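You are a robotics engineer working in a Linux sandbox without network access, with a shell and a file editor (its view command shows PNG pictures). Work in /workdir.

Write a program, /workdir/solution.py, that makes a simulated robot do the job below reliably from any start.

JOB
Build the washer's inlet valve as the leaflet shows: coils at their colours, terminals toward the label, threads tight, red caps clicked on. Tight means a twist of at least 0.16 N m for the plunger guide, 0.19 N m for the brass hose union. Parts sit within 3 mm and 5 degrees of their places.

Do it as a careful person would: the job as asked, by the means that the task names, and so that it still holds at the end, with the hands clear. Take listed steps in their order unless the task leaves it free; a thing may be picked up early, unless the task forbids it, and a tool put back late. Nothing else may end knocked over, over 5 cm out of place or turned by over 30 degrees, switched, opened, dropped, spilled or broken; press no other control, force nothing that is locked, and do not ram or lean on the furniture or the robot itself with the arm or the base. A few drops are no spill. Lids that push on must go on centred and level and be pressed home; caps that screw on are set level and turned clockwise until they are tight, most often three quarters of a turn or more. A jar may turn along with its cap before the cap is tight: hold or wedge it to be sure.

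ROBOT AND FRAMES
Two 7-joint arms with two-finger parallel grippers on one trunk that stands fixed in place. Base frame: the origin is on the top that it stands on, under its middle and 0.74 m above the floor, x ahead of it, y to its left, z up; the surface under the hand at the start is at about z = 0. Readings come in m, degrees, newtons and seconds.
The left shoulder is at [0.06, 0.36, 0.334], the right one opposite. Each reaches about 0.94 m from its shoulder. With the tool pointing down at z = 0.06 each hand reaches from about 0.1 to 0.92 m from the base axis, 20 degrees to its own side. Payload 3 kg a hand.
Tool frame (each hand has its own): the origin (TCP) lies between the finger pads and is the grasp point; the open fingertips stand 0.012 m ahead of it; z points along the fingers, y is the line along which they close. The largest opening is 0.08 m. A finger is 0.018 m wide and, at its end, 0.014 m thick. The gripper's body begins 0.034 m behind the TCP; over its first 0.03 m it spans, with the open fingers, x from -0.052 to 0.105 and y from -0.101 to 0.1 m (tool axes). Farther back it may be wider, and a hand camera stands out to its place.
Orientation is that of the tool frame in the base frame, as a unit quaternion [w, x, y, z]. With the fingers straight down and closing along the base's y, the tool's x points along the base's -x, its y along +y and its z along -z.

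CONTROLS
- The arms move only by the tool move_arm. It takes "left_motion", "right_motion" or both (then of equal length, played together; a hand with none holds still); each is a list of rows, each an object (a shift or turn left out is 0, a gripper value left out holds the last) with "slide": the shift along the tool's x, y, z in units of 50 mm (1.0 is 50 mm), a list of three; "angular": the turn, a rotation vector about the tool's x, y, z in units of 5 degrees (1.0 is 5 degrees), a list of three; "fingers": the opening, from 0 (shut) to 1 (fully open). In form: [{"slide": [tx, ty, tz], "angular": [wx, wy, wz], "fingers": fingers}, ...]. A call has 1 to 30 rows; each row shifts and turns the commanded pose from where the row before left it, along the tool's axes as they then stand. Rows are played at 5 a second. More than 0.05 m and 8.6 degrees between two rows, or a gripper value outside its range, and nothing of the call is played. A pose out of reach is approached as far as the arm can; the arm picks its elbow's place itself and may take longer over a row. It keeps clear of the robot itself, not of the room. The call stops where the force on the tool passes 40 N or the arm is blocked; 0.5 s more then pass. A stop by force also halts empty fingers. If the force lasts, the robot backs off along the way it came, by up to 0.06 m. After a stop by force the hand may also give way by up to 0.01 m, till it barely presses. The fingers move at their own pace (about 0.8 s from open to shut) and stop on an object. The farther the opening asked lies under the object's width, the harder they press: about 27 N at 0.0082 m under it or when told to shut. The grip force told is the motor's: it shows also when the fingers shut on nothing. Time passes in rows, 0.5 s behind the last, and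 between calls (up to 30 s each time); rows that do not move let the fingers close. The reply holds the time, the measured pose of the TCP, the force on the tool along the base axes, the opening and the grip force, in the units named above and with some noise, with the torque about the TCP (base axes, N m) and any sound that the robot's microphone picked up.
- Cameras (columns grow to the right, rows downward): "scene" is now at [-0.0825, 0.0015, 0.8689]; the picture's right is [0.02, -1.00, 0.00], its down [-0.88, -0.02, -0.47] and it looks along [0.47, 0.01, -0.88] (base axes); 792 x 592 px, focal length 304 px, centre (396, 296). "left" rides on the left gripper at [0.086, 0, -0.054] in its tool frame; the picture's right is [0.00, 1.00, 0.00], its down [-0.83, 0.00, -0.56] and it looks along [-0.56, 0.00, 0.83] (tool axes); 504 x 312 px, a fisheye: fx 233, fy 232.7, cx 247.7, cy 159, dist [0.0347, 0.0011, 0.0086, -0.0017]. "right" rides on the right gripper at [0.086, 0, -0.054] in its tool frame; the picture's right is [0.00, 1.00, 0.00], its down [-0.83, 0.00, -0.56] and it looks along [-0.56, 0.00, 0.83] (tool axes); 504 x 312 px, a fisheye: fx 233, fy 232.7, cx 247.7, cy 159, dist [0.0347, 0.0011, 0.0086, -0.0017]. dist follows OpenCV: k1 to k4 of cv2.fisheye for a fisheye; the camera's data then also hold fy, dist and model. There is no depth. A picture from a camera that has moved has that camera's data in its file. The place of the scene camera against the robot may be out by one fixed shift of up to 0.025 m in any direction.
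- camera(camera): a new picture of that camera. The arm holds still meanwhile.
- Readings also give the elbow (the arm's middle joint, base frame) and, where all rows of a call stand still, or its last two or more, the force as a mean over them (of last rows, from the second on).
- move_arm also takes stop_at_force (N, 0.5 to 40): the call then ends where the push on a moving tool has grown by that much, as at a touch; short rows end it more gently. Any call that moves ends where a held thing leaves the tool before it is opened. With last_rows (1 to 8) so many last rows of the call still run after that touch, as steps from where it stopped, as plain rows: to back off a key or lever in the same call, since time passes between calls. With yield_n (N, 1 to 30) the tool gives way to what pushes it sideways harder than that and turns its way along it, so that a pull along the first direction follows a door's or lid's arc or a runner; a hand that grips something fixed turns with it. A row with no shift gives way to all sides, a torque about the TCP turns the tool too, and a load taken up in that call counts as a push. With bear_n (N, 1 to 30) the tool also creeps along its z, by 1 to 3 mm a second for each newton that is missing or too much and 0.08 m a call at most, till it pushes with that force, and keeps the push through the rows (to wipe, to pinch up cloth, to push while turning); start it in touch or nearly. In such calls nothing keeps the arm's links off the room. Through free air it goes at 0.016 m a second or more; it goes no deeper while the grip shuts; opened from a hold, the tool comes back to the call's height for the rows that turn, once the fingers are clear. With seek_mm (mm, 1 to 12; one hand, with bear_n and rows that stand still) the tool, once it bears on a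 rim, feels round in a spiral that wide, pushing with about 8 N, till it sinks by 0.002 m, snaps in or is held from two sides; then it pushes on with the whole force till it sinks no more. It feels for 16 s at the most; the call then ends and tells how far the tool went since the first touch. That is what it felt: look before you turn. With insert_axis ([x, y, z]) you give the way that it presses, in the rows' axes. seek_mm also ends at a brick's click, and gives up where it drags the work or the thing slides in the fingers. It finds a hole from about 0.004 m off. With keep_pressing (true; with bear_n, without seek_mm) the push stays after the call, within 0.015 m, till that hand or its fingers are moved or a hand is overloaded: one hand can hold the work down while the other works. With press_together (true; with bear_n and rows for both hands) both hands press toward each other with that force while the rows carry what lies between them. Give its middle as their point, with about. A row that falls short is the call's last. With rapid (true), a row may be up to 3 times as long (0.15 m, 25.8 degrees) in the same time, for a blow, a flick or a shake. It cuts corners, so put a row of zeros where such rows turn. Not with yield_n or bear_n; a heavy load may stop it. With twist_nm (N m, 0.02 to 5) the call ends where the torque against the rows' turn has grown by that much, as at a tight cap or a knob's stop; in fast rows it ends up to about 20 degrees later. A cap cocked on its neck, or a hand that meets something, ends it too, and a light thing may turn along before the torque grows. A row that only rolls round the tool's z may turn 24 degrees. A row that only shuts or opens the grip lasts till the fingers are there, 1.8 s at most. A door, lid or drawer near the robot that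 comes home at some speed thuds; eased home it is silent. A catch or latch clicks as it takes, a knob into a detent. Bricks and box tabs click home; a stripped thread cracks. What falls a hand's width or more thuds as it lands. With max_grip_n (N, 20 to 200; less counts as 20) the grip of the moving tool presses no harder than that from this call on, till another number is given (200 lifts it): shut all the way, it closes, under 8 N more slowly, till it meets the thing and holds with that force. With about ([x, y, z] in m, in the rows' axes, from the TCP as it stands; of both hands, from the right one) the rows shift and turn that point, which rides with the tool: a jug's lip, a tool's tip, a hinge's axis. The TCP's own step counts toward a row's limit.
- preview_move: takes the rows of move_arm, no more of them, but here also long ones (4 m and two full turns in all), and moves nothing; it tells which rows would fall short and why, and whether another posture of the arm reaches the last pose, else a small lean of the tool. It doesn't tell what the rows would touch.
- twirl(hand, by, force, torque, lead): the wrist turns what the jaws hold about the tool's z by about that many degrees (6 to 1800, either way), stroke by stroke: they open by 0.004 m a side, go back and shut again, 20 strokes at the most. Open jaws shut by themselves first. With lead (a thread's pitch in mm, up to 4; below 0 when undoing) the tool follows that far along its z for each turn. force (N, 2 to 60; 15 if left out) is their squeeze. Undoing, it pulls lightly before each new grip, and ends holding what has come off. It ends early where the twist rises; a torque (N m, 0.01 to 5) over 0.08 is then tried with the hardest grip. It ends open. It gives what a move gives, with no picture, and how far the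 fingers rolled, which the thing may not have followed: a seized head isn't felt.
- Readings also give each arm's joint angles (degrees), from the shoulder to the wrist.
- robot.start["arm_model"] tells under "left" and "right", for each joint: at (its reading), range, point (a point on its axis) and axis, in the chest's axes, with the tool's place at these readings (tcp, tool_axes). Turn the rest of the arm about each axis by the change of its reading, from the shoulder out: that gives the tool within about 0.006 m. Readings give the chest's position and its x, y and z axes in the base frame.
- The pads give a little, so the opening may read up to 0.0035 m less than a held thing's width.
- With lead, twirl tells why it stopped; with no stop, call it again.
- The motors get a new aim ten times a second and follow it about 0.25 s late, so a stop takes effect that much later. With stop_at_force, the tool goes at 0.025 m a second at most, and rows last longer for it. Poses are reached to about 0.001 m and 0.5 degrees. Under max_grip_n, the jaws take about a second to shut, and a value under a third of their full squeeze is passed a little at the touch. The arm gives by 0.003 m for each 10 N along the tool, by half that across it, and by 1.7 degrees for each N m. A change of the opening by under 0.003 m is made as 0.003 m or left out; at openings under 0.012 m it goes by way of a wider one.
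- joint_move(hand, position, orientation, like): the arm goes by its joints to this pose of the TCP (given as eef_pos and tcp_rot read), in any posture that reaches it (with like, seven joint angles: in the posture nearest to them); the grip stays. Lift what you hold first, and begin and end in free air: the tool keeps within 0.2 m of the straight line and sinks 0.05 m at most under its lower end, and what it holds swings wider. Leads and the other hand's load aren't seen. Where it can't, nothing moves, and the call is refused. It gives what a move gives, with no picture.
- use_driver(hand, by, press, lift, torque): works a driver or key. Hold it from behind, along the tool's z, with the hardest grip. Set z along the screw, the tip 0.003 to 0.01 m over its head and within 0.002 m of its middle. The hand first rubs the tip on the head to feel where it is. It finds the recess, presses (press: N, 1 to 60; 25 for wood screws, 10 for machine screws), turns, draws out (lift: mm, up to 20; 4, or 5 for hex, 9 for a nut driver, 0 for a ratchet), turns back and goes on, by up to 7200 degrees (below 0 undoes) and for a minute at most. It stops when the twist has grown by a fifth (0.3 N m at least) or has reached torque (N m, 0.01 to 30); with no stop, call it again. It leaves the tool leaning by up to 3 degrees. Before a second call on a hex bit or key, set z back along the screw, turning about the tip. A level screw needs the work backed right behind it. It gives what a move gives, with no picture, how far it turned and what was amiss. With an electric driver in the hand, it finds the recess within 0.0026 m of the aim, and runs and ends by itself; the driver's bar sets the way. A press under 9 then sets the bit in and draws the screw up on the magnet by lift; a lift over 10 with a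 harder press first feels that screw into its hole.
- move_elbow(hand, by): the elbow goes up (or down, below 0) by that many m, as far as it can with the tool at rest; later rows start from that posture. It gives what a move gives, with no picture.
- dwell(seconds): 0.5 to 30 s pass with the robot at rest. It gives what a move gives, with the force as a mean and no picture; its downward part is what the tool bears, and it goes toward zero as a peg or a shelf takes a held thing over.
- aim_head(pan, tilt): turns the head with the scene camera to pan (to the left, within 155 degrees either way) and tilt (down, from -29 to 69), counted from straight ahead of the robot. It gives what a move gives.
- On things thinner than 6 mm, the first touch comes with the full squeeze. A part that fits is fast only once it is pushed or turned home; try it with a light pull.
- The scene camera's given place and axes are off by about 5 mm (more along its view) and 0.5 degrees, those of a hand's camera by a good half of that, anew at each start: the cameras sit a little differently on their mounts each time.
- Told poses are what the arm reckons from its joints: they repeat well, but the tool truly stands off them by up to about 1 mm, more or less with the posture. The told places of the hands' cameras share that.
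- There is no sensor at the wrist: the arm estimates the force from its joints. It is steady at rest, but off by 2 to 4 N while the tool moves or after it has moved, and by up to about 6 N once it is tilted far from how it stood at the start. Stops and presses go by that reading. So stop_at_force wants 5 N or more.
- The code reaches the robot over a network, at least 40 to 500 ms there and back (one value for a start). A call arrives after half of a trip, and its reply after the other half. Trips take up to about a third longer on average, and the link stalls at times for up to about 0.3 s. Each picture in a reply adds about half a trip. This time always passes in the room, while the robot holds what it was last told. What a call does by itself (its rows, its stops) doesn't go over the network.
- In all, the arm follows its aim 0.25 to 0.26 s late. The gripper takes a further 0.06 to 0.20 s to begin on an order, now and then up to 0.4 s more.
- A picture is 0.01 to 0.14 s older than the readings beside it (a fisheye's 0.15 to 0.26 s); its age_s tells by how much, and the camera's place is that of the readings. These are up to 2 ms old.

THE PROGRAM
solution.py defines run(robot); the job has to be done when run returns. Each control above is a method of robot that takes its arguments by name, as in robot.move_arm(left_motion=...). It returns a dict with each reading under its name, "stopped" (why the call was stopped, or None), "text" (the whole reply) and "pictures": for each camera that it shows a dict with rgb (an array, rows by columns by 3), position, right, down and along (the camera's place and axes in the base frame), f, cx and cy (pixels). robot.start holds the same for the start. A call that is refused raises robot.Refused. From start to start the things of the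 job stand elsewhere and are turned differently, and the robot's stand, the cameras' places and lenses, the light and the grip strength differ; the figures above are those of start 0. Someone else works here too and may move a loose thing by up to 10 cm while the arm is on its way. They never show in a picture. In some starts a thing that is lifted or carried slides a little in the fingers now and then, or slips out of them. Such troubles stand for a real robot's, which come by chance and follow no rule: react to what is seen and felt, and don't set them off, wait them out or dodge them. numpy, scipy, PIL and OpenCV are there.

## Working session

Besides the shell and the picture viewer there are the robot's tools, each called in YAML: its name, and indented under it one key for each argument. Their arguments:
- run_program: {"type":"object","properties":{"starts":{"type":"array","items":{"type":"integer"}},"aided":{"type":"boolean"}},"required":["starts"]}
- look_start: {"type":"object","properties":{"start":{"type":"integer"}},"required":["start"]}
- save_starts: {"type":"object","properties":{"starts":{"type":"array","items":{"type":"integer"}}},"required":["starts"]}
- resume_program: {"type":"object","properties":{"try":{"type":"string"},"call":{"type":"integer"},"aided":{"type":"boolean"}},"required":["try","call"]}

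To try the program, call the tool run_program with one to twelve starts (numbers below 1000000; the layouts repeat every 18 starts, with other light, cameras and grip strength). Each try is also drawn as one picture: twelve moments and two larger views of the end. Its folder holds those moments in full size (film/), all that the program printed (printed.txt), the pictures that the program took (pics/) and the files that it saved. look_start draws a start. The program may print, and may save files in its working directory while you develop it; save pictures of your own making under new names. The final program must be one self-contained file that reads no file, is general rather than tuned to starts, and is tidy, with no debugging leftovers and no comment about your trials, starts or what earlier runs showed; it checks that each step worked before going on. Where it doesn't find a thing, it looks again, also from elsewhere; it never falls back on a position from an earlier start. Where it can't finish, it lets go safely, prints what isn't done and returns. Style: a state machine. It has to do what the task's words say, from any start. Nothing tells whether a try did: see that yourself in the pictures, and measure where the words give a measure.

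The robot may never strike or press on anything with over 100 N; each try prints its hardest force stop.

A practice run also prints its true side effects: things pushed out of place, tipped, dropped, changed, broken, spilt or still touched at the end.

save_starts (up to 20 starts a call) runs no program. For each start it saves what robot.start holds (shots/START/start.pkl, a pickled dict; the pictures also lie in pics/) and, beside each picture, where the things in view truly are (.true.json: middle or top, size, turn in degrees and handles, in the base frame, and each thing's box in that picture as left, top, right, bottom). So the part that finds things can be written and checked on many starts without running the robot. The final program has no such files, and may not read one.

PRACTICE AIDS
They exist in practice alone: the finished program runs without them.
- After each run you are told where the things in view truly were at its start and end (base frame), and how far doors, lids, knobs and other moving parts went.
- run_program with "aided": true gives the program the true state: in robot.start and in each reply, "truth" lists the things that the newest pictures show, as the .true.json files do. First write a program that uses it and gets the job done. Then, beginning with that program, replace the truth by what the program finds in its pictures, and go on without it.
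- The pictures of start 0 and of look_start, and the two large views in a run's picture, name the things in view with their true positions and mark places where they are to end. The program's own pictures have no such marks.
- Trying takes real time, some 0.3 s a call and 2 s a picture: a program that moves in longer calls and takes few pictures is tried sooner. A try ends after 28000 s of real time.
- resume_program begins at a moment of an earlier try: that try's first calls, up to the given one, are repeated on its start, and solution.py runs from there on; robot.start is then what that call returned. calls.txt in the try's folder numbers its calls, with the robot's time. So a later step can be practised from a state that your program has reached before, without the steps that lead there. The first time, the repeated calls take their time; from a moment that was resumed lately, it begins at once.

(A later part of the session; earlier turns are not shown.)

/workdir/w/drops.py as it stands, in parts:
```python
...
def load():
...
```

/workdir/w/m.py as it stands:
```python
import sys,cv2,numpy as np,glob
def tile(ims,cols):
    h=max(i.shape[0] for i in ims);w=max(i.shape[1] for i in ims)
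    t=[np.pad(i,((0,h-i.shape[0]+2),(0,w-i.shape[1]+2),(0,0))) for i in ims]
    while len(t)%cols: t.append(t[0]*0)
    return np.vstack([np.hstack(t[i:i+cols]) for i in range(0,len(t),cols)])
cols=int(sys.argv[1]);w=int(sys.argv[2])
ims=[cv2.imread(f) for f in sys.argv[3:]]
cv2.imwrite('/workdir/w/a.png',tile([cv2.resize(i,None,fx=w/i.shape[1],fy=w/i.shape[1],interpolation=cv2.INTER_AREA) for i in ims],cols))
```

```bash
cd /workdir; for s in 0 6 7 9; do echo "######## $s"; sed -n '/^layout/,$p' runs/046_start$s/log.txt | grep -v -E "^\[|valve view|   width|   locate|   grasp|rises|straightened|calibrated" | sed -E 's/np\.float64//g; s/array//g' | cut -c1-215; done
```

```text
######## 0
layout 0
#### test diaphragm
== [50] diaphragm t96 right cost 3 at [369.3 260.3   4. ] lean 0>0 yaw 15>60 tilt -0>-0 aside 0 to [364.4 -57.4  46. ] q3 6.40
   in hand 0.52 0.38 [-0.5 -0.1 -0.7 -0.   0.3 -0. ] 12.60 1.10
dropped at [368.4 173.1  62.4]
search diaphragm [368.4 173.1  62.4] 0.68@[349. 171.  11.]/3 0.30@[426. 243.  10.]/173 0.21@[453. 175.  14.]/22 0.19@[362. 107.  45.]/100 0.14@[435. 273.  15.]/102
   confirm 0.76@[349.1 170.   11. ]/0 0.35@[351.5 168.6  11.7]/175 0.76@[349.1 169.9  11. ]/1 0.64@[350.2 171.3  11.5]/17 0.27@[348.5 166.3  11.8]/104 0.35@[350.7 168.2  10.8]/178
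   TRUTH [(([349., 170.,  11.]), 87.0, 0), (([325., 269.,  11.]), 78.0, 0), (([280., 278.,  11.]), 78.0, 0)]
== [87] diaphragm t208 right cost 95 at [349.1 170.    4. ] lean 0>0 yaw 150>150 tilt -0>-0 aside 0 to [224.6   0.9   0. ] q3 36.90
   in hand 0.51 0.40 [-0.1  0.3 -0.4 -0.   1.  -0. ] 12.60 1.50
   in hand 0.61 0.38 [ 0.3 -0.   0.1 -0.   0.3 -0. ] 12.60 1.20
   touch -1.15 [0.7 0.5] [0.7, -0.9, 0.5] False 
== [106] diaphragm t236 right cost 1 at [225.2   1.4   0. ] lean 0>0 yaw 135>120 tilt -0>-0 aside 0 to [364.4 -57.4  46. ] q3 47.20
#### result diaphragm LOCATE 217s
#### test plunger
== [107] plunger t236 right cost 1 at [383.3 189.8   4. ] lean 0>0 yaw 135>135 tilt -0>-0 aside 0 to [364.6   0.6  51. ] q3 47.20
   in hand 0.90 0.90 [ 0.4 -0.6  0.2 -0.   1.1 -0. ] 9.00 26.80
dropped at [382.2 165.5  69.6]
search plunger [382.2 165.5  69.6] 0.57@[391. 169.   8.]/90 0.22@[389. 158.   9.]/99 0.20@[396. 155.  16.]/89 0.19@[401. 162.  10.]/92 0.12@[359. 107.  40.]/88
   confirm 0.62@[391.1 169.2   8.6]/92 0.64@[391.1 169.2   8.6]/88 0.27@[395.3 165.5  20.9]/4 0.65@[391.1 169.4   8.9]/91
   TRUTH [(([391., 169.,   9.]), -122.0, 90), (([335., 199.,  21.]), 78.0, 0), (([286., 209.,  21.]), 78.0, 0)]
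#### result plunger FINISH 69s
######## 6
layout 6
#### test red cap
== [47] red cap t105 left cost 11 at [ 486.7 -264.4    4. ] lean 0>0 yaw 0>-0 tilt -0>-0 aside 0 to [365.  101.9  94. ] q3 132.60
   in hand 0.63 0.63 [ 0.6 -0.   0.4 -0.   0.3  0. ] 14.80 29.20
dropped at [ 445.4 -147.   152.8]
search red cap [ 445.4 -147.   152.8] 0.33@[ 465. -151.    7.]/88 0.06@[ 474. -159.    7.]/79 0.04@[ 462. -163.    6.]/83 0.04@[ 475. -209.   10.]/89 0.00@[ 466. -207.   11.]/1
   confirm 0.36@[ 464.6 -150.8    8.1]/87 0.40@[ 464.3 -150.6    8.6]/92 0.37@[ 464.2 -151.8    7.2]/7 0.40@[ 464.3 -150.5    8.5]/91 0.28@[ 464.2 -151.7    7.2]/173
   TRUTH [(([ 464., -150.,    8.]), -147.0, 88), (([ 466., -208.,   12.]), 102.0, 0)]
== [83] red cap t196 left cost 373 at [ 468.2 -157.     8.9] lean 92>20 yaw -59>-60 tilt -10>62 aside 0 to [166.4 -22.6  11.1] q3 145.10
   in hand 0.64 0.53 [ 0.6  0.1  0.7  0.  -1.7 -0. ] 14.80 26.70
   STOP move_arm ['left_motion'] stopped in row 15 (left hand): the held thing left the tool; the commanded pose is now the measured one [1.6, -0.4, -2.1]
!! SET_DOWN: the part slipped out of the fingers
search red cap [213.3 -43.6  69.5] 0.31@[250. -90.   8.]/174 0.04@[249. -79.   8.]/89 0.03@[265. -90.   7.]/177 0.03@[ 263. -102.    4.]/95 0.01@[ 248. -102.    9.]/87
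   confirm 0.42@[250.2 -90.7   8. ]/176 0.17@[250.2 -90.7   8.1]/4 0.17@[250.2 -90.8   8.1]/3 0.30@[249.9 -90.8   7.2]/88 0.42@[250.2 -90.6   8. ]/176
   TRUTH [(([ 466., -208.,   12.]), 102.0, 0)]
== [119] red cap t13 right cost 1050 at [249.8 -90.4  15.5] lean 176>108 yaw 0>8 tilt -28>47 aside 0 to [172.7  41.3  12.1] q3 -19.20
   in hand 0.85 0.80 [ 0.4 -0.   0.5 -0.   4.9  0. ] 14.80 28.10
   in hand 0.86 0.77 [ 0.9  0.1 -0.  -0.   1.6 -0. ] 14.80 27.80
   touch 1.35 [0.4 0.5] [-0.9, 0.0, 0.7] True 
search red cap [166.1  40.6   9.8] 0.35@[172.  43.   8.]/90 0.05@[171.  33.   8.]/90 0.04@[184.  43.   6.]/101 0.02@[165.  55.   8.]/88 0.01@[176.  56.   7.]/88
   confirm 0.22@[171.7  43.4   7.2]/88 0.37@[171.7  43.3   7.2]/92 0.27@[172.   43.7   7.3]/4 0.38@[171.8  43.4   7.2]/88 0.28@[171.7  43.1   7.4]/178
   TRUTH [(([ 466., -208.,   12.]), 102.0, 0)]
== [180] red cap t406 right cost 864 at [179.2  44.8   7. ] lean 88>88 yaw 191>210 tilt -10>-10 aside 0 to [212.1   4.    7.8] q3 -28.90
   in hand 0.84 0.67 [ 0.1 -0.1  1.8 -0.   3.4 -0. ] 15.20 24.60
   in hand 0.87 0.67 [ 0.2  0.5 -0.1 -0.   1.3  0. ] 15.20 25.10
   touch 2.03 [0.1 0.3] [-1.4, -0.1, 0.5] True 
search red cap [205.7   0.6   7.9] 0.29@[207.   2.   8.]/89 0.10@[213.  -7.   9.]/91 0.01@[194.   1.   8.]/90 0.01@[218.   4.   7.]/93 0.01@[200.  15.   7.]/85
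   confirm 0.47@[207.    1.5   7.6]/88 0.41@[206.8   1.4   7.5]/95 0.27@[207.4   1.4   7.1]/1 0.47@[207.1   1.6   7.6]/88 0.32@[207.1   1.5   7.4]/177
   TRUTH [(([ 466., -208.,   12.]), 102.0, 0)]
== [220] red cap t489 right cost 295 at [213.4   5.6   7.4] lean 88>23 yaw 32>30 tilt -10>55 aside 0 to [147.8 -38.4   5.2] q3 -22.10
   in hand 0.31 0.25 [ 0.1  0.3  0.  -0.  -0.6 -0. ] 15.20 26.30
   in hand 0.45 0.33 [  0.9  -0.1 -11.    0.   -1.2  -0. ] 15.20 26.50
   touch -1.37 [-0.5  0.1] [-0.3, 1.0, -0.6] False 
search red cap [144.8 -39.9  12.1] 0.33@[177. -21.   7.]/179 0.05@[175.  -8.   9.]/89 0.03@[187. -29.   9.]/89 0.01@[165. -16.   6.]/95 0.00@[168. -32.   7.]/91
   confirm 0.46@[177.3 -21.2   7.2]/178 0.20@[177.3 -21.3   7.5]/3 0.20@[177.3 -21.3   7.5]/3 0.34@[177.2 -21.3   6.9]/89 0.46@[177.3 -21.2   7.2]/178
   TRUTH [(([ 466., -208.,   12.]), 102.0, 0)]
== [258] red cap t567 right cost 1028 at [177.1 -21.4  14.7] lean 178>103 yaw 210>236 tilt -20>55 aside 0 to [220.5  -6.8  17.7] q3 -12.20
   preview 19 right hand would fall short: row 17 (row 17: joint 5 at its end (1 is at the shoulder); short by 0.003 m and 3.0 degrees; no clear posture reaches the last pose from here; it does with the tool turned 
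== [260] red cap t567 right cost 1032 at [177.1 -21.4  14.7] lean 178>103 yaw 210>236 tilt -20>55 aside 0 to [200.5  -6.8  17.7] q3 -12.20
   in hand 0.85 0.79 [ 0.5 -0.1  0.5 -0.  -1.8  0. ] 14.80 28.40
   in hand 0.75 0.74 [ 0.   0.  -0.1 -0.   1.1  0. ] 14.80 28.40
   touch -2.16 [ 0.1 -0.1] [-2.7, -0.1, 2.0] False 
search red cap [204.6  -0.8  16.1] 0.35@[198.  -5.   7.]/89 0.03@[188.   5.   7.]/5 0.03@[207. -15.   7.]/177 0.02@[201.   7.   9.]/87 0.01@[186.  -7.   8.]/84
   confirm
   TRUTH [(([ 466., -208.,   12.]), 102.0, 0)]
search red cap [165.   -0.1   0. ] 0.32@[232.  81.   8.]/86 0.04@[224.  90.   6.]/84 0.03@[233.  69.   9.]/86 0.01@[246.  79.   7.]/89 0.00@[237.  94.   8.]/84
   confirm 0.41@[231.4  80.4   7.9]/90 0.43@[231.2  80.2   7.8]/96 0.27@[231.3  80.    7.2]/1 0.42@[231.1  79.8   8. ]/87 0.29@[231.3  80.1   7.4]/180
   TRUTH [(([ 466., -208.,   12.]), 102.0, 0)]
== [319] red cap t703 right cost 436 at [233.5  87.3   8.5] lean 96>24 yaw 72>60 tilt -10>62 aside 0 to [186.6  62.8  12.6] q3 -58.70
   in hand 0.67 0.19 [ 0.5 -0.3  0.4 -0.   0.5  0. ] 14.80 21.90
   in hand 0.76 0.24 [ 0.9  0.2 -0.4 -0.   1.7 -0. ] 14.80 22.60
   touch -1.51 [ 0.1 -0.5] [0.5, -0.2, 1.3] False 
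search red cap [185.2  59.7  19.4] 0.29@[204.  77.   7.]/92 0.03@[202.  67.   9.]/93 0.00@[194.  88.   8.]/88 0.00@[214.  65.   8.]/83 0.00@[191.  75.   8.]/91
   confirm 0.39@[203.3  76.3   7.5]/92 0.34@[203.3  76.2   7.3]/89 0.21@[204.2  76.    4.9]/5 0.39@[203.3  76.2   7.4]/91 0.28@[203.5  76.4   6.7]/175
   TRUTH [(([ 466., -208.,   12.]), 102.0, 0)]
== [358] red cap t788 right cost 266 at [197.9  71.1   7.8] lean 92>17 yaw 224>240 tilt -20>55 aside 0 to [203.7  -2.2   3. ] q3 -64.40
   preview 21 right hand would fall short: row 18, 19, 20, 21 (row 18: joint 5 at its end (1 is at the shoulder); short by 0.005 m and 4.0 degrees; no clear posture reaches the last pose from here; it does with the 
   preview 21 right hand would fall short: row 18, 19, 20, 21 (row 18: joint 5 at its end (1 is at the shoulder); short by 0.006 m and 5.0 degrees; no clear posture reaches the last pose from here; it does with the 
== [365] red cap t804 right cost 268 at [197.9  71.1   7.8] lean 92>17 yaw 224>240 tilt -20>55 aside 0 to [203.7 -22.2   3. ] q3 113.60
   preview 21 right hand would fall short: row 18, 19, 20, 21 (row 18: joint 5 at its end (1 is at the shoulder); short by 0.009 m and 6.0 degrees; no clear posture reaches the last pose from here; it does with the 
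   preview 21 right hand would fall short: row 18, 19, 20, 21 (row 18: joint 5 at its end (1 is at the shoulder); short by 0.009 m and 6.0 degrees; no clear posture reaches the last pose from here; it does with the 
== [372] red cap t812 right cost 270 at [197.9  71.1   7.8] lean 92>17 yaw 224>240 tilt -20>55 aside 0 to [223.7  17.8   3. ] q3 113.60
   preview 21 right hand would fall short: row 18, 19, 20, 21 (row 18: joint 5 at its end (1 is at the shoulder); short by 0.003 m and 3.0 degrees; no clear posture reaches the last pose from here; it does with the 
   preview 21 right hand would fall short: row 18, 19, 20, 21 (row 18: joint 5 at its end (1 is at the shoulder); short by 0.003 m and 3.0 degrees; no clear posture reaches the last pose from here; it does with the 
== [379] red cap t820 right cost 275 at [197.9  71.1   7.8] lean 92>17 yaw 224>240 tilt -20>55 aside 0 to [223.7 -22.2   3. ] q3 113.60
   preview 21 right hand would fall short: row 18, 19, 20, 21 (row 18: joint 5 at its end (1 is at the shoulder); short by 0.01 m and 7.0 degrees; no clear posture reaches the last pose from here; it does with the t
   preview 21 right hand would fall short: row 18, 19, 20, 21 (row 18: joint 5 at its end (1 is at the shoulder); short by 0.01 m and 7.0 degrees; no clear posture reaches the last pose from here; it does with the t
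== [386] red cap t829 right cost 281 at [197.9  71.1   7.8] lean 92>17 yaw 224>240 tilt -20>55 aside 0 to [203.7 -42.2   3. ] q3 113.60
   preview 21 right hand would fall short: row 18, 19, 20, 21 (row 18: joint 5 at its end (1 is at the shoulder); short by 0.013 m and 7.0 degrees; no clear posture reaches the last pose from here; it does with the 
   preview 21 right hand would fall short: row 18, 19, 20, 21 (row 18: joint 5 at its end (1 is at the shoulder); short by 0.013 m and 7.0 degrees; no clear posture reaches the last pose from here; it does with the 
== [393] red cap t838 right cost 282 at [197.9  71.1   7.8] lean 92>17 yaw 224>240 tilt -20>55 aside 0 to [223.7  37.8   3. ] q3 113.60
   preview 21 right hand would fall short: row 19, 20, 21 (row 19: joint 5 at its end (1 is at the shoulder); short by 0.004 m and 5.0 degrees; no clear posture reaches the last pose from here; it does with the tool
   preview 21 right hand would fall short: row 19, 20, 21 (row 19: joint 5 at its end (1 is at the shoulder); short by 0.004 m and 5.0 degrees; no clear posture reaches the last pose from here; it does with the tool
== [400] red cap t847 right cost 283 at [197.9  71.1   7.8] lean 92>17 yaw 224>240 tilt -20>55 aside 0 to [223.7 -42.2   3. ] q3 113.60
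   preview 21 right hand would fall short: row 18, 19, 20, 21 (row 18: joint 5 at its end (1 is at the shoulder); short by 0.013 m and 8.0 degrees; no clear posture reaches the last pose from here; it does with the 
   preview 21 right hand would fall short: row 18, 19, 20, 21 (row 18: joint 5 at its end (1 is at the shoulder); short by 0.013 m and 8.0 degrees; no clear posture reaches the last pose from here; it does with the 
== [407] red cap t856 right cost 285 at [197.9  71.1   7.8] lean 92>17 yaw 224>240 tilt -20>55 aside 0 to [203.7  17.8   3. ] q3 113.60
   preview 21 right hand would fall short: row 19, 20, 21 (row 19: joint 5 at its end (1 is at the shoulder); short by 0.005 m and 5.0 degrees; no clear posture reaches the last pose from here; it does with the tool
   preview 21 right hand would fall short: row 19, 20, 21 (row 19: joint 5 at its end (1 is at the shoulder); short by 0.005 m and 5.0 degrees; no clear posture reaches the last pose from here; it does with the tool
== [414] red cap t865 right cost 290 at [197.9  71.1   7.8] lean 92>17 yaw 224>240 tilt -20>55 aside 0 to [183.7 -22.2   3. ] q3 113.60
   preview 21 right hand would fall short: row 18, 19, 20, 21 (row 18: joint 5 at its end (1 is at the shoulder); short by 0.008 m and 5.0 degrees; another posture of the arm reaches the last pose)
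   preview 21 right hand would fall short: row 18, 19, 20, 21 (row 18: joint 5 at its end (1 is at the shoulder); short by 0.008 m and 5.0 degrees; another posture of the arm reaches the last pose)
== [421] red cap t874 right cost 293 at [197.9  71.1   7.8] lean 92>17 yaw 224>240 tilt -20>55 aside 0 to [223.7 -62.2   3. ] q3 113.60
   preview 21 right hand would fall short: row 18, 19, 20, 21 (row 18: joint 5 at its end (1 is at the shoulder); short by 0.018 m and 10.0 degrees; no clear posture reaches the last pose from here; it does with the
   preview 21 right hand would fall short: row 18, 19, 20, 21 (row 18: joint 5 at its end (1 is at the shoulder); short by 0.018 m and 10.0 degrees; no clear posture reaches the last pose from here; it does with the
== [428] red cap t884 right cost 298 at [197.9  71.1   7.8] lean 92>17 yaw 224>240 tilt -20>55 aside 0 to [183.7  -2.2   3. ] q3 113.60
   in hand 0.83 0.21 [ 0.1  0.2  0.6 -0.   1.2  0. ] 14.80 28.10
#### result red cap SET_DOWN 521s
#### test plunger guide
== [447] plunger guide t932 right cost 2 at [ 399.4 -221.6    4. ] lean 0>0 yaw -30>-0 tilt -0>-0 aside 0 to [365.   -0.1  49. ] q3 -42.80
   in hand 0.58 0.31 [ 0.4  0.6 -0.2 -0.   1.2  0. ] 15.20 30.70
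dropped at [ 389.2 -145.3  158. ]
search plunger guide [ 389.2 -145.3  158. ] 0.40@[ 417. -258.   18.]/104 0.13@[ 402. -262.   33.]/1 0.13@[ 339. -225.   19.]/105 0.12@[ 310. -232.   20.]/104 0.04@[ 331. -236.   32.]/0
   confirm 0.49@[ 417.6 -257.9   18.1]/103 0.04@[ 419.4 -259.8   18.1]/77 0.04@[ 416.4 -260.    32.4]/0 0.25@[ 419.3 -257.9   20.2]/91 0.47@[ 417.6 -257.8   18.1]/103 0.02@[ 413.7 -253.9   32.7]/179
   TRUTH [(([ 417., -258.,   18.]), -67.0, 104), (([ 335., -235.,   33.]), 102.0, 0), (([ 270., -249.,   33.]), 102.0, 0)]
== [482] plunger guide t1025 right cost 1158 at [ 390.2 -262.8   24.2] lean 103>103 yaw 100>60 tilt -0>-0 aside 0 to [186.   10.8  21. ] q3 -45.00
   in hand 0.67 0.64 [ 0.6 -0.  -0.1  0.  -0.4  0. ] 57.30 32.00
   in hand 0.70 0.50 [ 0.3 -0.   0.1  0.   0.  -0. ] 57.30 31.80
   touch -1.47 [ 0.4 -1. ] [-0.7, -1.0, -0.1] False 
search plunger guide [210.5  -4.1  14.8] 0.38@[210.  -6.  13.]/105 0.13@[182.  11.  18.]/88 0.12@[198.   3.  28.]/2 0.10@[211.   8.  16.]/87 0.07@[201.  18.  16.]/104
   confirm 0.45@[209.9  -5.9  13.9]/104 0.04@[214.9  -3.   14.5]/75 0.06@[205.8  -3.8  29.1]/1 0.24@[209.1  -5.9  15.2]/92 0.37@[209.6  -6.6  13.3]/104 0.02@[213.1  -2.9  27.5]/179
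   TRUTH [(([210.,  -6.,  14.]), -106.0, 104), (([ 270., -249.,   33.]), 102.0, 0), (([ 335., -235.,   33.]), 102.0, 0)]
== [520] plunger guide t297 left cost 238 at [186.1   8.   20.9] lean 104>22 yaw -210>-240 tilt -20>62 aside 0 to [200.7   7.2   6.4] q3 -0.80
   preview 23 left hand would fall short: row 20, 21, 22, 23 (row 20: joint 5 at its end (1 is at the shoulder); short by 0.004 m and 3.0 degrees; another posture of the arm reaches the last pose)
< truncated lines 130-163 >
...., -249.,   33.]), 102.0, 0), (([ 335., -235.,   33.]), 102.0, 0), (([179.,  11.,  29.]), 161.0, 0)]
== [629] plunger guide t1424 left cost 29 at [179.2  10.3  -0.5] lean 0>0 yaw -195>-195 tilt -0>-0 aside 0 to [365.   -0.1  49. ] q3 22.80
#### result plunger guide LOCATE 507s
######## 7
layout 7
#### test plunger
== [47] plunger t95 left cost 28 at [299.6 189.6   4. ] lean 0>0 yaw -45>-45 tilt 12>12 aside 0 to [364.6 -58.7  51. ] q3 38.00
   in hand 0.35 0.10 [-0.1 -0.3 -0.1 -0.  -0.1 -0. ] 9.00 32.20
dropped at [344.   19.9  88.9]
search plunger [344.   19.9  88.9] 0.48@[330. 116.  18.]/91 0.26@[342. 114.  26.]/1 0.20@[319. 117.  29.]/4 0.14@[277. -40.  14.]/89 0.07@[349.  96.  42.]/91
   confirm 0.61@[330.1 115.7  16.8]/91 0.61@[330.1 115.7  16.8]/89 0.14@[327.3 115.6  28.5]/2 0.60@[330.1 115.7  17. ]/91
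   TRUTH [(([330., 117.,  17.]), 83.0, 90), (([249., 190.,  21.]), 90.0, 0), (([199., 190.,  21.]), 90.0, 0)]
#### result plunger FINISH 64s
#### test flow limiter
== [84] flow limiter t13 right cost 28 at [324.5 256.1   4. ] lean 0>0 yaw 15>15 tilt -0>-0 aside 0 to [302.5  -0.7  36. ] q3 -16.70
   in hand 0.77 0.65 [ 0.  -0.6 -0.6  0.  -1.  -0. ] 17.40 24.00
dropped at [310.7 101.  128.6]
search flow limiter [310.7 101.  128.6] 0.35@[302.  24.  21.]/90 0.19@[320.  26.  20.]/87 0.18@[298.  45.  21.]/94 0.10@[311.  46.  19.]/89 0.09@[397.  75.  19.]/89
   confirm 0.43@[301.7  23.5  22. ]/88 0.49@[301.9  23.6  22. ]/87 0.33@[301.1  23.9  24. ]/6 0.27@[301.7  23.5  25.8]/59 0.49@[301.8  23.7  21.9]/87 0.37@[301.4  23.9  23.7]/178
   TRUTH [(([302.,  24.,  21.]), -82.0, 89)]
== [142] flow limiter t341 right cost 911 at [314.2  25.3  21.4] lean 87>87 yaw 98>150 tilt -0>-0 aside 0 to [230.3   9.3   9.1] q3 48.80
   met [ -0.4  -0.9 -16.7   0.3  -0.1   0.2] [-0.5, -0.9, 3.0] stopped in row 7 (right hand): the force on the tool changed by as much as was asked; the commanded pose now lies on the row's line, as far along as the
!! GRASP: the fingers met something on their way down
== [151] flow limiter t215 left cost 1024 at [316.6  19.4  21.4] lean 87>87 yaw -82>-30 tilt -0>-0 aside 0 to [230.3   9.3   9.1] q3 1.90
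   in hand 0.63 0.53 [-0.  -0.4  0.6  0.  -0.5  0. ] 24.60 31.50
   in hand 0.76 0.70 [-0.3 -0.1 -0.2  0.   0.3  0. ] 24.60 32.30
   touch -0.16 [ 0.5 -0.5] [-0.6, -0.4, 0.5] True 
search flow limiter [224.6  -2.    9.7] 0.37@[223.  -2.   9.]/91 0.09@[235.  -6.   8.]/86 0.05@[333.  40.  21.]/91 0.05@[308. -28.  22.]/90 0.03@[290.  28.  18.]/92
   confirm 0.36@[223.7  -1.9  10. ]/89 0.46@[223.7  -1.9  10.1]/91 0.14@[220.2  -3.8  12.5]/2 0.32@[222.2  -1.   14.4]/62 0.46@[223.6  -1.9  10. ]/91 0.15@[223.1   3.8  11.4]/178
   TRUTH [(([224.,  -1.,   9.]), -27.0, 89)]
== [196] flow limiter t368 right cost 190 at [229.4   9.2  10.2] lean 91>8 yaw 62>60 tilt -28>55 aside 0 to [205.3  60.6   1.2] q3 14.80
   in hand 0.29 0.17 [-0.1  0.3 -2.6  0.   0.4 -0. ] 17.60 27.70
   in hand 0.35 0.24 [0.2 1.  0.  0.  0.4 0. ] 17.60 27.60
   touch 0.91 [0.9 0.6] [0.1, -0.4, 3.9] True 
search flow limiter [205.3  59.8  13.6] 0.69@[209.  61.  13.]/1 0.05@[285.  97.  17.]/89 0.03@[296.  84.  18.]/93 0.03@[296.  39.  18.]/93 0.02@[296.  72.  18.]/92
   confirm 0.67@[208.7  60.5  13.7]/0 0.30@[209.9  60.5  12.4]/175 0.67@[208.7  60.5  13.7]/0 0.31@[208.8  60.9  13.1]/56 0.19@[207.   63.6   9. ]/90 0.33@[207.3  60.1  12.6]/175
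   TRUTH [(([208.,  61.,  13.]), 26.0, 0)]
== [240] flow limiter t590 right cost 21 at [208.7  60.5   1.2] lean 0>0 yaw 105>105 tilt -0>-0 aside 0 to [302.5  -0.7  36. ] q3 120.60
#### result flow limiter LOCATE 357s
######## 9
layout 9
#### test strainer
== [48] strainer t112 right cost 2 at [349.5 198.3   4. ] lean 0>0 yaw 45>45 tilt -0>-0 aside 0 to [303.1   1.6  55. ] q3 8.00
   in hand 0.63 0.49 [ 0.4  0.4 -0.5  0.  -0.3 -0. ] 13.60 42.10
dropped at [318.   68.1 136.6]
search strainer [318.   68.1 136.6] 0.20@[367.   1.  60.]/174 0.11@[279.   3.  19.]/101 0.04@[358. 102.  45.]/105 0.03@[316.   1.  61.]/174 0.01@[396.   0.  42.]/175
   confirm 0.02@[369.9  -3.2  59.8]/175 0.04@[370.3  -2.6  60.7]/7 0.04@[367.9   2.4  58.5]/2 0.04@[364.6   3.4  57. ]/104 0.02@[369.7  -3.5  59.9]/179
   TRUTH [(([161., 135.,   9.]), -25.0, 100)]
search strainer [325.1   1.6   0. ] 0.18@[394.  72.  21.]/178 0.17@[ 369. -104.   98.]/103 0.14@[403.   5.  41.]/177 0.05@[394. -60.  41.]/173 0.00@[363. -60.  62.]/173
   confirm 0.01@[397.6  72.1  22.8]/177 0.00@[391.3  70.   23.6]/6 0.00@[391.6  69.8  22.7]/2 0.00@[391.7  66.5  21.2]/95 0.01@[397.5  72.   22.8]/177
   confirm 0.01@[ 373.5 -108.4   44.4]/105 0.05@[ 373.4 -106.    44.6]/82 0.04@[ 373.9 -103.2   46.5]/6 0.05@[ 371.5 -108.5   45.5]/103 0.11@[ 369.9 -102.7   47.4]/172
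   TRUTH [(([161., 135.,   9.]), -25.0, 100)]
search strainer [325.  161.6   0. ] 0.17@[246. 251.  15.]/13 0.11@[267.  79.  10.]/102 0.08@[272.  78.  19.]/97 0.06@[354. 106.  43.]/104 0.03@[267.  67.   7.]/102
   preview 18 right hand would fall short: row 12, 14 (row 12: the arm would meet the other arm; short by 0.003 m and 3.0 degrees; another posture of the arm reaches the last pose)
   preview 18 right hand would fall short: row 12, 13, 14, 16 (row 12: the arm would meet the other arm; short by 0.01 m and 2.0 degrees; another posture of the arm reaches the last pose)
   preview 18 right hand would fall short: row 13, 14, 16 (row 13: the arm would meet the other arm; short by 0.024 m and 5.0 degrees; another posture of the arm reaches the last pose)
   preview 18 right hand would fall short: row 13, 14, 16 (row 13: the arm would meet the other arm; short by 0.024 m and 5.0 degrees; another posture of the arm reaches the last pose)
   preview 18 right hand would fall short: row 13, 14, 16 (row 13: the arm would meet the other arm; short by 0.024 m and 4.0 degrees; another posture of the arm reaches the last pose)
   preview 18 right hand would fall short: row 13, 14, 16 (row 13: the arm would meet the other arm; short by 0.024 m and 4.0 degrees; another posture of the arm reaches the last pose)
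   preview 18 right hand would fall short: row 13 (row 13: the arm would meet the other arm; short by 0.024 m and 4.0 degrees; another posture of the arm reaches the last pose)
   preview 18 right hand would fall short: row 13 (row 13: the arm would meet the other arm; short by 0.024 m and 4.0 degrees; another posture of the arm reaches the last pose)
   confirm 0.18@[244.9 256.6  13.9]/7 0.33@[245.1 256.1  14.7]/169 0.18@[245.2 257.3  12. ]/7 0.13@[248.7 256.9  12.6]/99 0.38@[246.5 257.4  15.7]/172
   TRUTH [(([161., 135.,   9.]), -25.0, 100)]
== [149] strainer t420 right cost 1047 at [245.  257.5  26.1] lean 172>97 yaw 150>233 tilt -28>47 aside 0 to [220.3 -25.9  10.1] q3 110.90
   preview 22 right hand would fall short: row 20, 21, 22 (row 20: joint 6 at its end (1 is at the shoulder); short by 0.037 m and 15.0 degrees; another posture of the arm reaches the last pose)
   preview 22 right hand would fall short: row 6, 7, 8, 9, 10, 11, 12, 13, 14, 15, 16, 17, 18, 19, 20, 21, 22 (row 6: the arm would meet the other arm; short by 0.019 m and 9.0 degrees; another posture of the arm re
   preview 17 right hand would fall short: row 8, 9, 10, 11, 12, 13, 14, 15, 16, 17 (row 8: the arm would meet the other arm; short by 0.006 m and 3.0 degrees; another posture of the arm reaches the last pose)
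== [156] strainer t433 right cost 1059 at [245.  257.5  26.1] lean 172>106 yaw 210>226 tilt -20>47 aside 0 to [218.7 -44.1  12.3] q3 95.80
   preview 22 right hand would fall short: row 5, 6, 7, 8, 9, 10, 11, 12, 13, 14, 15, 16, 17, 18, 19, 20, 21, 22 (row 5: the arm would meet the other arm; short by 0.01 m and 7.0 degrees; another posture of the arm 
   preview 22 right hand would fall short: row 5, 6, 7, 8, 9, 10, 11, 12, 13, 14, 15, 16, 17, 18, 19, 20, 21, 22 (row 5: the arm would meet the other arm; short by 0.01 m and 7.0 degrees; another posture of the arm 
   preview 20 right hand would fall short: row 9, 10, 11, 12, 13, 14, 15, 16, 17, 18, 19, 20 (row 9: the arm would meet the other arm; short by 0.009 m and 6.0 degrees; another posture of the arm reaches the last po
== [163] strainer t16 left cost 1092 at [245.  257.5  26.1] lean 172>97 yaw -210>-247 tilt -28>47 aside 0 to [181.1   9.4  10.1] q3 -22.30
   preview 23 left hand would fall short: row 21, 22, 23 (row 21: joint 5 at its end (1 is at the shoulder); short by 0.016 m and 5.0 degrees; no clear posture reaches the last pose from here; it does with the tool 
   preview 21 left hand would fall short: row 19, 20, 21 (row 19: joint 5 at its end (1 is at the shoulder); short by 0.017 m and 6.0 degrees; no clear posture reaches the last pose from here; it does with the tool 
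== [189] strainer t502 left cost 1056 at [245.  257.5  26.1] lean 172>97 yaw -210>-247 tilt -28>47 aside 0 to [161.1  29.4  10.1] q3 0.70
   preview 21 left hand would fall short: row 19, 20, 21 (row 19: joint 1, 5 at its end (1 is at the shoulder); short by 0.015 m and 6.0 degrees; no clear posture reaches the last pose from here; it does with the to
== [191] strainer t502 left cost 1057 at [245.  257.5  26.1] lean 172>97 yaw -210>-247 tilt -28>47 aside 0 to [201.1   9.4  10.1] q3 0.70
   preview 21 left hand would fall short: row 19, 20, 21 (row 19: joint 5 at its end (1 is at the shoulder); short by 0.014 m and 5.0 degrees; no clear posture reaches the last pose from here; it does with the tool 
== [193] strainer t502 left cost 1057 at [245.  257.5  26.1] lean 172>97 yaw -210>-247 tilt -28>47 aside 0 to [201.2 -10.6  10.1] q3 0.70
   preview 21 left hand would fall short: row 19, 20, 21 (row 19: joint 5 at its end (1 is at the shoulder); short by 0.008 m and 3.0 degrees; no clear posture reaches the last pose from here; it does with the tool 
== [195] strainer t502 left cost 1058 at [245.  257.5  26.1] lean 172>97 yaw -210>-247 tilt -28>47 aside 0 to [181.1  29.4  10.1] q3 0.70
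   preview 21 left hand would fall short: row 18, 19, 20, 21 (row 18: joint 5 at its end (1 is at the shoulder); short by 0.003 m and 1.0 degrees; no clear posture reaches the last pose from here; it does with the t
== [197] strainer t502 left cost 1063 at [245.  257.5  26.1] lean 172>97 yaw -210>-247 tilt -28>47 aside 0 to [161.1   9.4  10.1] q3 0.70
   preview 21 left hand would fall short: row 19, 20, 21 (row 19: joint 5 at its end (1 is at the shoulder); short by 0.015 m and 5.0 degrees; no clear posture reaches the last pose from here; it does with the tool 
== [199] strainer t502 left cost 1063 at [245.  257.5  26.1] lean 172>97 yaw -210>-247 tilt -28>47 aside 0 to [201.1  29.4  10.1] q3 0.70
   preview 21 left hand would fall short: row 19, 20, 21 (row 19: joint 5 at its end (1 is at the shoulder); short by 0.016 m and 6.0 degrees; no clear posture reaches the last pose from here; it does with the tool 
== [201] strainer t502 left cost 1063 at [245.  257.5  26.1] lean 172>97 yaw -210>-247 tilt -28>47 aside 0 to [181.2 -10.6  10.1] q3 0.70
   preview 21 left hand would fall short: row 19, 20, 21 (row 19: joint 1, 5 at its end (1 is at the shoulder); short by 0.009 m and 3.0 degrees; no clear posture reaches the last pose from here; it does with the to
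== [203] strainer t502 left cost 1064 at [245.  257.5  26.1] lean 172>97 yaw -210>-247 tilt -28>47 aside 0 to [221.1   9.4  10.1] q3 0.70
   preview 21 left hand would fall short: row 19, 20, 21 (row 19: joint 5 at its end (1 is at the shoulder); short by 0.011 m and 4.0 degrees; no clear posture reaches the last pose from here; it does with the tool 
== [205] strainer t502 left cost 1065 at [245.  257.5  26.1] lean 172>97 yaw -210>-247 tilt -28>47 aside 0 to [181.1  49.4  10.1] q3 0.70
   preview 21 left hand would fall short: row 18, 19, 20, 21 (row 18: joint 5 at its end (1 is at the shoulder); short by 0.007 m and 2.0 degrees; no clear posture reaches the last pose from here; it does with the t
== [207] strainer t502 left cost 1067 at [245.  257.5  26.1] lean 172>97 yaw -210>-217 tilt -28>47 aside 0 to [217.7  46.4  10.1] q3 0.70
!! LOCATE: the strainer is no longer where it was
search strainer [245.  257.5  26.1] 0.74@[237. 230.  14.]/7 0.27@[302. 252.  14.]/173 0.20@[157. 248.  10.]/6 0.20@[205. 249.  14.]/172 0.18@[296. 298.  11.]/103
   confirm 0.83@[237.4 228.   12. ]/8 0.79@[236.9 227.5  13.9]/169 0.84@[235.3 227.6  11.1]/2 0.28@[232.5 228.3  11.3]/99 0.84@[237.4 228.7   9.8]/176
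   TRUTH [(([161., 135.,   9.]), -25.0, 100)]
!! CHOOSE: no arm reaches the next part
#### result strainer FINISH 520s
#### test blue coil
== [233] blue coil t645 left cost 22 at [ 283.3 -270.7    4. ] lean 0>0 yaw -74>-90 tilt -0>-0 aside 0 to [365.1  59.6  63. ] q3 38.10
   in hand 0.75 0.39 [ 0.2  1.1 -0.3  0.  -0.7 -0.1] 35.00 34.40
dropped at [ 307.1 -178.4   77.9]
search blue coil [ 307.1 -178.4   77.9] 0.21@[ 291. -147.   18.]/4 0.21@[ 304. -146.   18.]/3 0.12@[ 331. -142.   24.]/96 0.12@[ 294. -135.   15.]/1 0.10@[ 266. -148.   18.]/94
   confirm 0.19@[ 290.1 -144.2   13.2]/3 0.19@[ 290.  -146.9   15.3]/1 0.10@[ 290.4 -144.    19.2]/87
   confirm 0.16@[ 303.9 -147.    19.8]/3 0.20@[ 303.2 -144.3   16. ]/2 0.10@[ 302.5 -146.6   28. ]/89
   TRUTH [(([ 290., -140.,   19.]), -90.0, 24), (([ 351., -262.,   17.]), -89.0, 0), (([ 201., -283.,   17.]), -79.0, 0)]
search blue coil [ 325.3 -158.4    0. ] 0.29@[ 291. -144.   17.]/4 0.18@[ 302. -144.   15.]/5 0.16@[ 295. -133.   17.]/5 0.12@[ 297. -155.   13.]/6 0.00@[ 364. -101.  124.]/91
   confirm 0.33@[ 290.7 -143.4   18.9]/9 0.22@[ 290.7 -143.3   14.9]/3 0.15@[ 291.1 -143.8   19.4]/88
   TRUTH [(([ 290., -140.,   19.]), -90.0, 24), (([ 351., -262.,   17.]), -89.0, 0), (([ 201., -283.,   17.]), -79.0, 0)]
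== [299] blue coil t846 left cost 107 at [ 296.7 -141.6    5.8] lean 9>2 yaw -91>-90 tilt -0>-9 aside 0 to [230.7   1.5   0.8] q3 51.50
   met [-0.8  0.5 -4.3  0.   0.3 -0. ] [-1.8, -0.4, 0.8] stopped in row 7 (left hand): the force on the tool changed by as much as was asked; the commanded pose now lies on the row's line, as far along as the tool g
!! GRASP: the fingers met something on their way down
== [308] blue coil t868 left cost 106 at [ 297.1 -136.9    5.8] lean 9>9 yaw -182>-180 tilt -0>-0 aside 0 to [230.7   3.6   3.5] q3 33.40
   in hand 0.66 0.65 [-0.2  0.7 -2.3 -0.   1.3  0.1] 36.40 40.90
   in hand 0.74 0.73 [ 0.1  0.4 -0.5  0.   0.4  0.2] 36.40 40.20
   touch 1.89 [-0.9  0.2] [-0.8, -0.5, -0.7] True 
search blue coil [223.9   1.8  16.6] 0.53@[225.   5.  14.]/0 0.33@[238.   5.  14.]/0 0.28@[232.  -2.  14.]/0 0.12@[266.   4.  25.]/92 0.11@[249.   5.  15.]/5
   confirm 0.52@[225.    4.4  14. ]/1 0.53@[225.    4.4  14. ]/1 0.14@[227.3   4.3  26.4]/92
   TRUTH [(([224.,   4.,  13.]), -90.0, 0), (([ 201., -283.,   17.]), -79.0, 0), (([ 351., -262.,   17.]), -89.0, 0)]
== [347] blue coil t973 left cost 5 at [231.5   4.4   1. ] lean 0>0 yaw -90>-90 tilt -0>-0 aside 0 to [365.1  59.6  63. ] q3 70.10
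#### result blue coil LOCATE 231s
```

```bash
cd /workdir; sed -n '/^== \[520\]/,$p' runs/046_start6/log.txt | grep -E "^==|^!!|confirm|in hand|touch|STOP" | sed -E 's/aside 0//' | cut -c1-150 | awk '!/^==/ || !seen[$6 $9]++' | head -30; ls runs/046_start0/st_* runs/046_start7/st_* | tr '\n' ' '; python3 - <<'E'
import pickle
S=pickle.load(open('shots/4/start.pkl','rb'))
for j in S['arm_model']['right']['joints'] if 'joints' in S['arm_model']['right'] else [S['arm_model']['right']]: print(j)
E
python3 w/m.py 3 400 $(ls runs/046_start0/dbg_*confirm* | tail -3) $(ls runs/046_start7/dbg_*confirm* | head -3)
```

```text
== [520] plunger guide t297 left cost 238 at [186.1   8.   20.9] lean 104>22 yaw -210>-240 tilt -20>62  to [200.7   7.2   6.4] q3 -0.80
   in hand 0.60 0.60 [ 0.6  0.6  1.4 -0.   2.3 -0. ] 14.80 24.10
!! SET_DOWN: the left hand does not reach there
   in hand 0.58 0.58 [-0.   0.1  0.3 -0.   0.8  0. ] 14.80 24.80
   touch 1.45 [-0.   0.1] [0.5, -0.4, 1.2] True 
   confirm 0.44@[209.9  -6.1  14.7]/105 0.06@[214.5  -9.3  15. ]/73 0.10@[207.5  -5.9  28.2]/2 0.31@[210.7  -7.1  16.7]/92 0.44@[209.9  -6.1  14.6]/10
   in hand 0.60 0.60 [ 0.4  0.3  0.6 -0.   2.2 -0. ] 15.20 25.50
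   in hand 0.76 0.47 [-0.2  0.2 -0.1 -0.   0.1  0. ] 15.20 25.70
   touch -0.97 [-0.3 -0.8] [-0.5, 0.0, 2.3] True 
   confirm 0.30@[179.4  10.3  28. ]/0 0.08@[173.9   9.2  28.8]/180 0.31@[179.2  10.3  28. ]/0 0.07@[183.3   8.1  16.2]/89 0.06@[179.6  16.6  15.3]/105
runs/046_start0/st_106.pkl runs/046_start0/st_107.pkl runs/046_start0/st_123.pkl runs/046_start0/st_124.pkl runs/046_start0/st_144.pkl runs/046_start0/st_50.pkl runs/046_start0/st_66.pkl runs/046_start0/st_67.pkl runs/046_start0/st_87.pkl runs/046_start7/st_122.pkl runs/046_start7/st_123.pkl runs/046_start7/st_142.pkl runs/046_start7/st_150.pkl runs/046_start7/st_151.pkl runs/046_start7/st_175.pkl runs/046_start7/st_196.pkl runs/046_start7/st_220.pkl runs/046_start7/st_240.pkl runs/046_start7/st_47.pkl runs/046_start7/st_64.pkl runs/046_start7/st_65.pkl runs/046_start7/st_84.pkl {'at': [1.8, -14.49, 0.71, 127.13, 0.24, 67.32, 2.33], 'range': [[-164.0, 164.0], [-99.0, 99.0], [-164.0, 164.0], [6.0, 174.0], [-164.0, 164.0], [-33.0, 179.0], [-209.0, 119.0]], 'point': [[0.06, -0.36, 0.0], [0.06, -0.36, 0.0], [-0.019, -0.3625, 0.306], [0.0608, -0.359, 0.3266], [0.4466, -0.3424, 0.255], [0.4466, -0.3424, 0.255], [0.5346, -0.3386, 0.148]], 'axis': [[0.0, 0.0, 1.0], [-0.0315, 0.9995, 0.0], [-0.2501, -0.0079, 0.9682], [-0.0435, 0.9991, -0.0031], [0.9221, 0.0389, -0.3849], [-0.0419, 0.9991, 0.0007], [0.0007, 0.0007, -1.0]], 'slides': [False, False, False, False, False, False, False], 'tcp': [0.5346, -0.3386, 0.048], 'tool_axes': [[-1.0, -0.0013, -0.0007], [-0.0013, 1.0, 0.0007], [0.0007, 0.0007, -1.0]]}
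```

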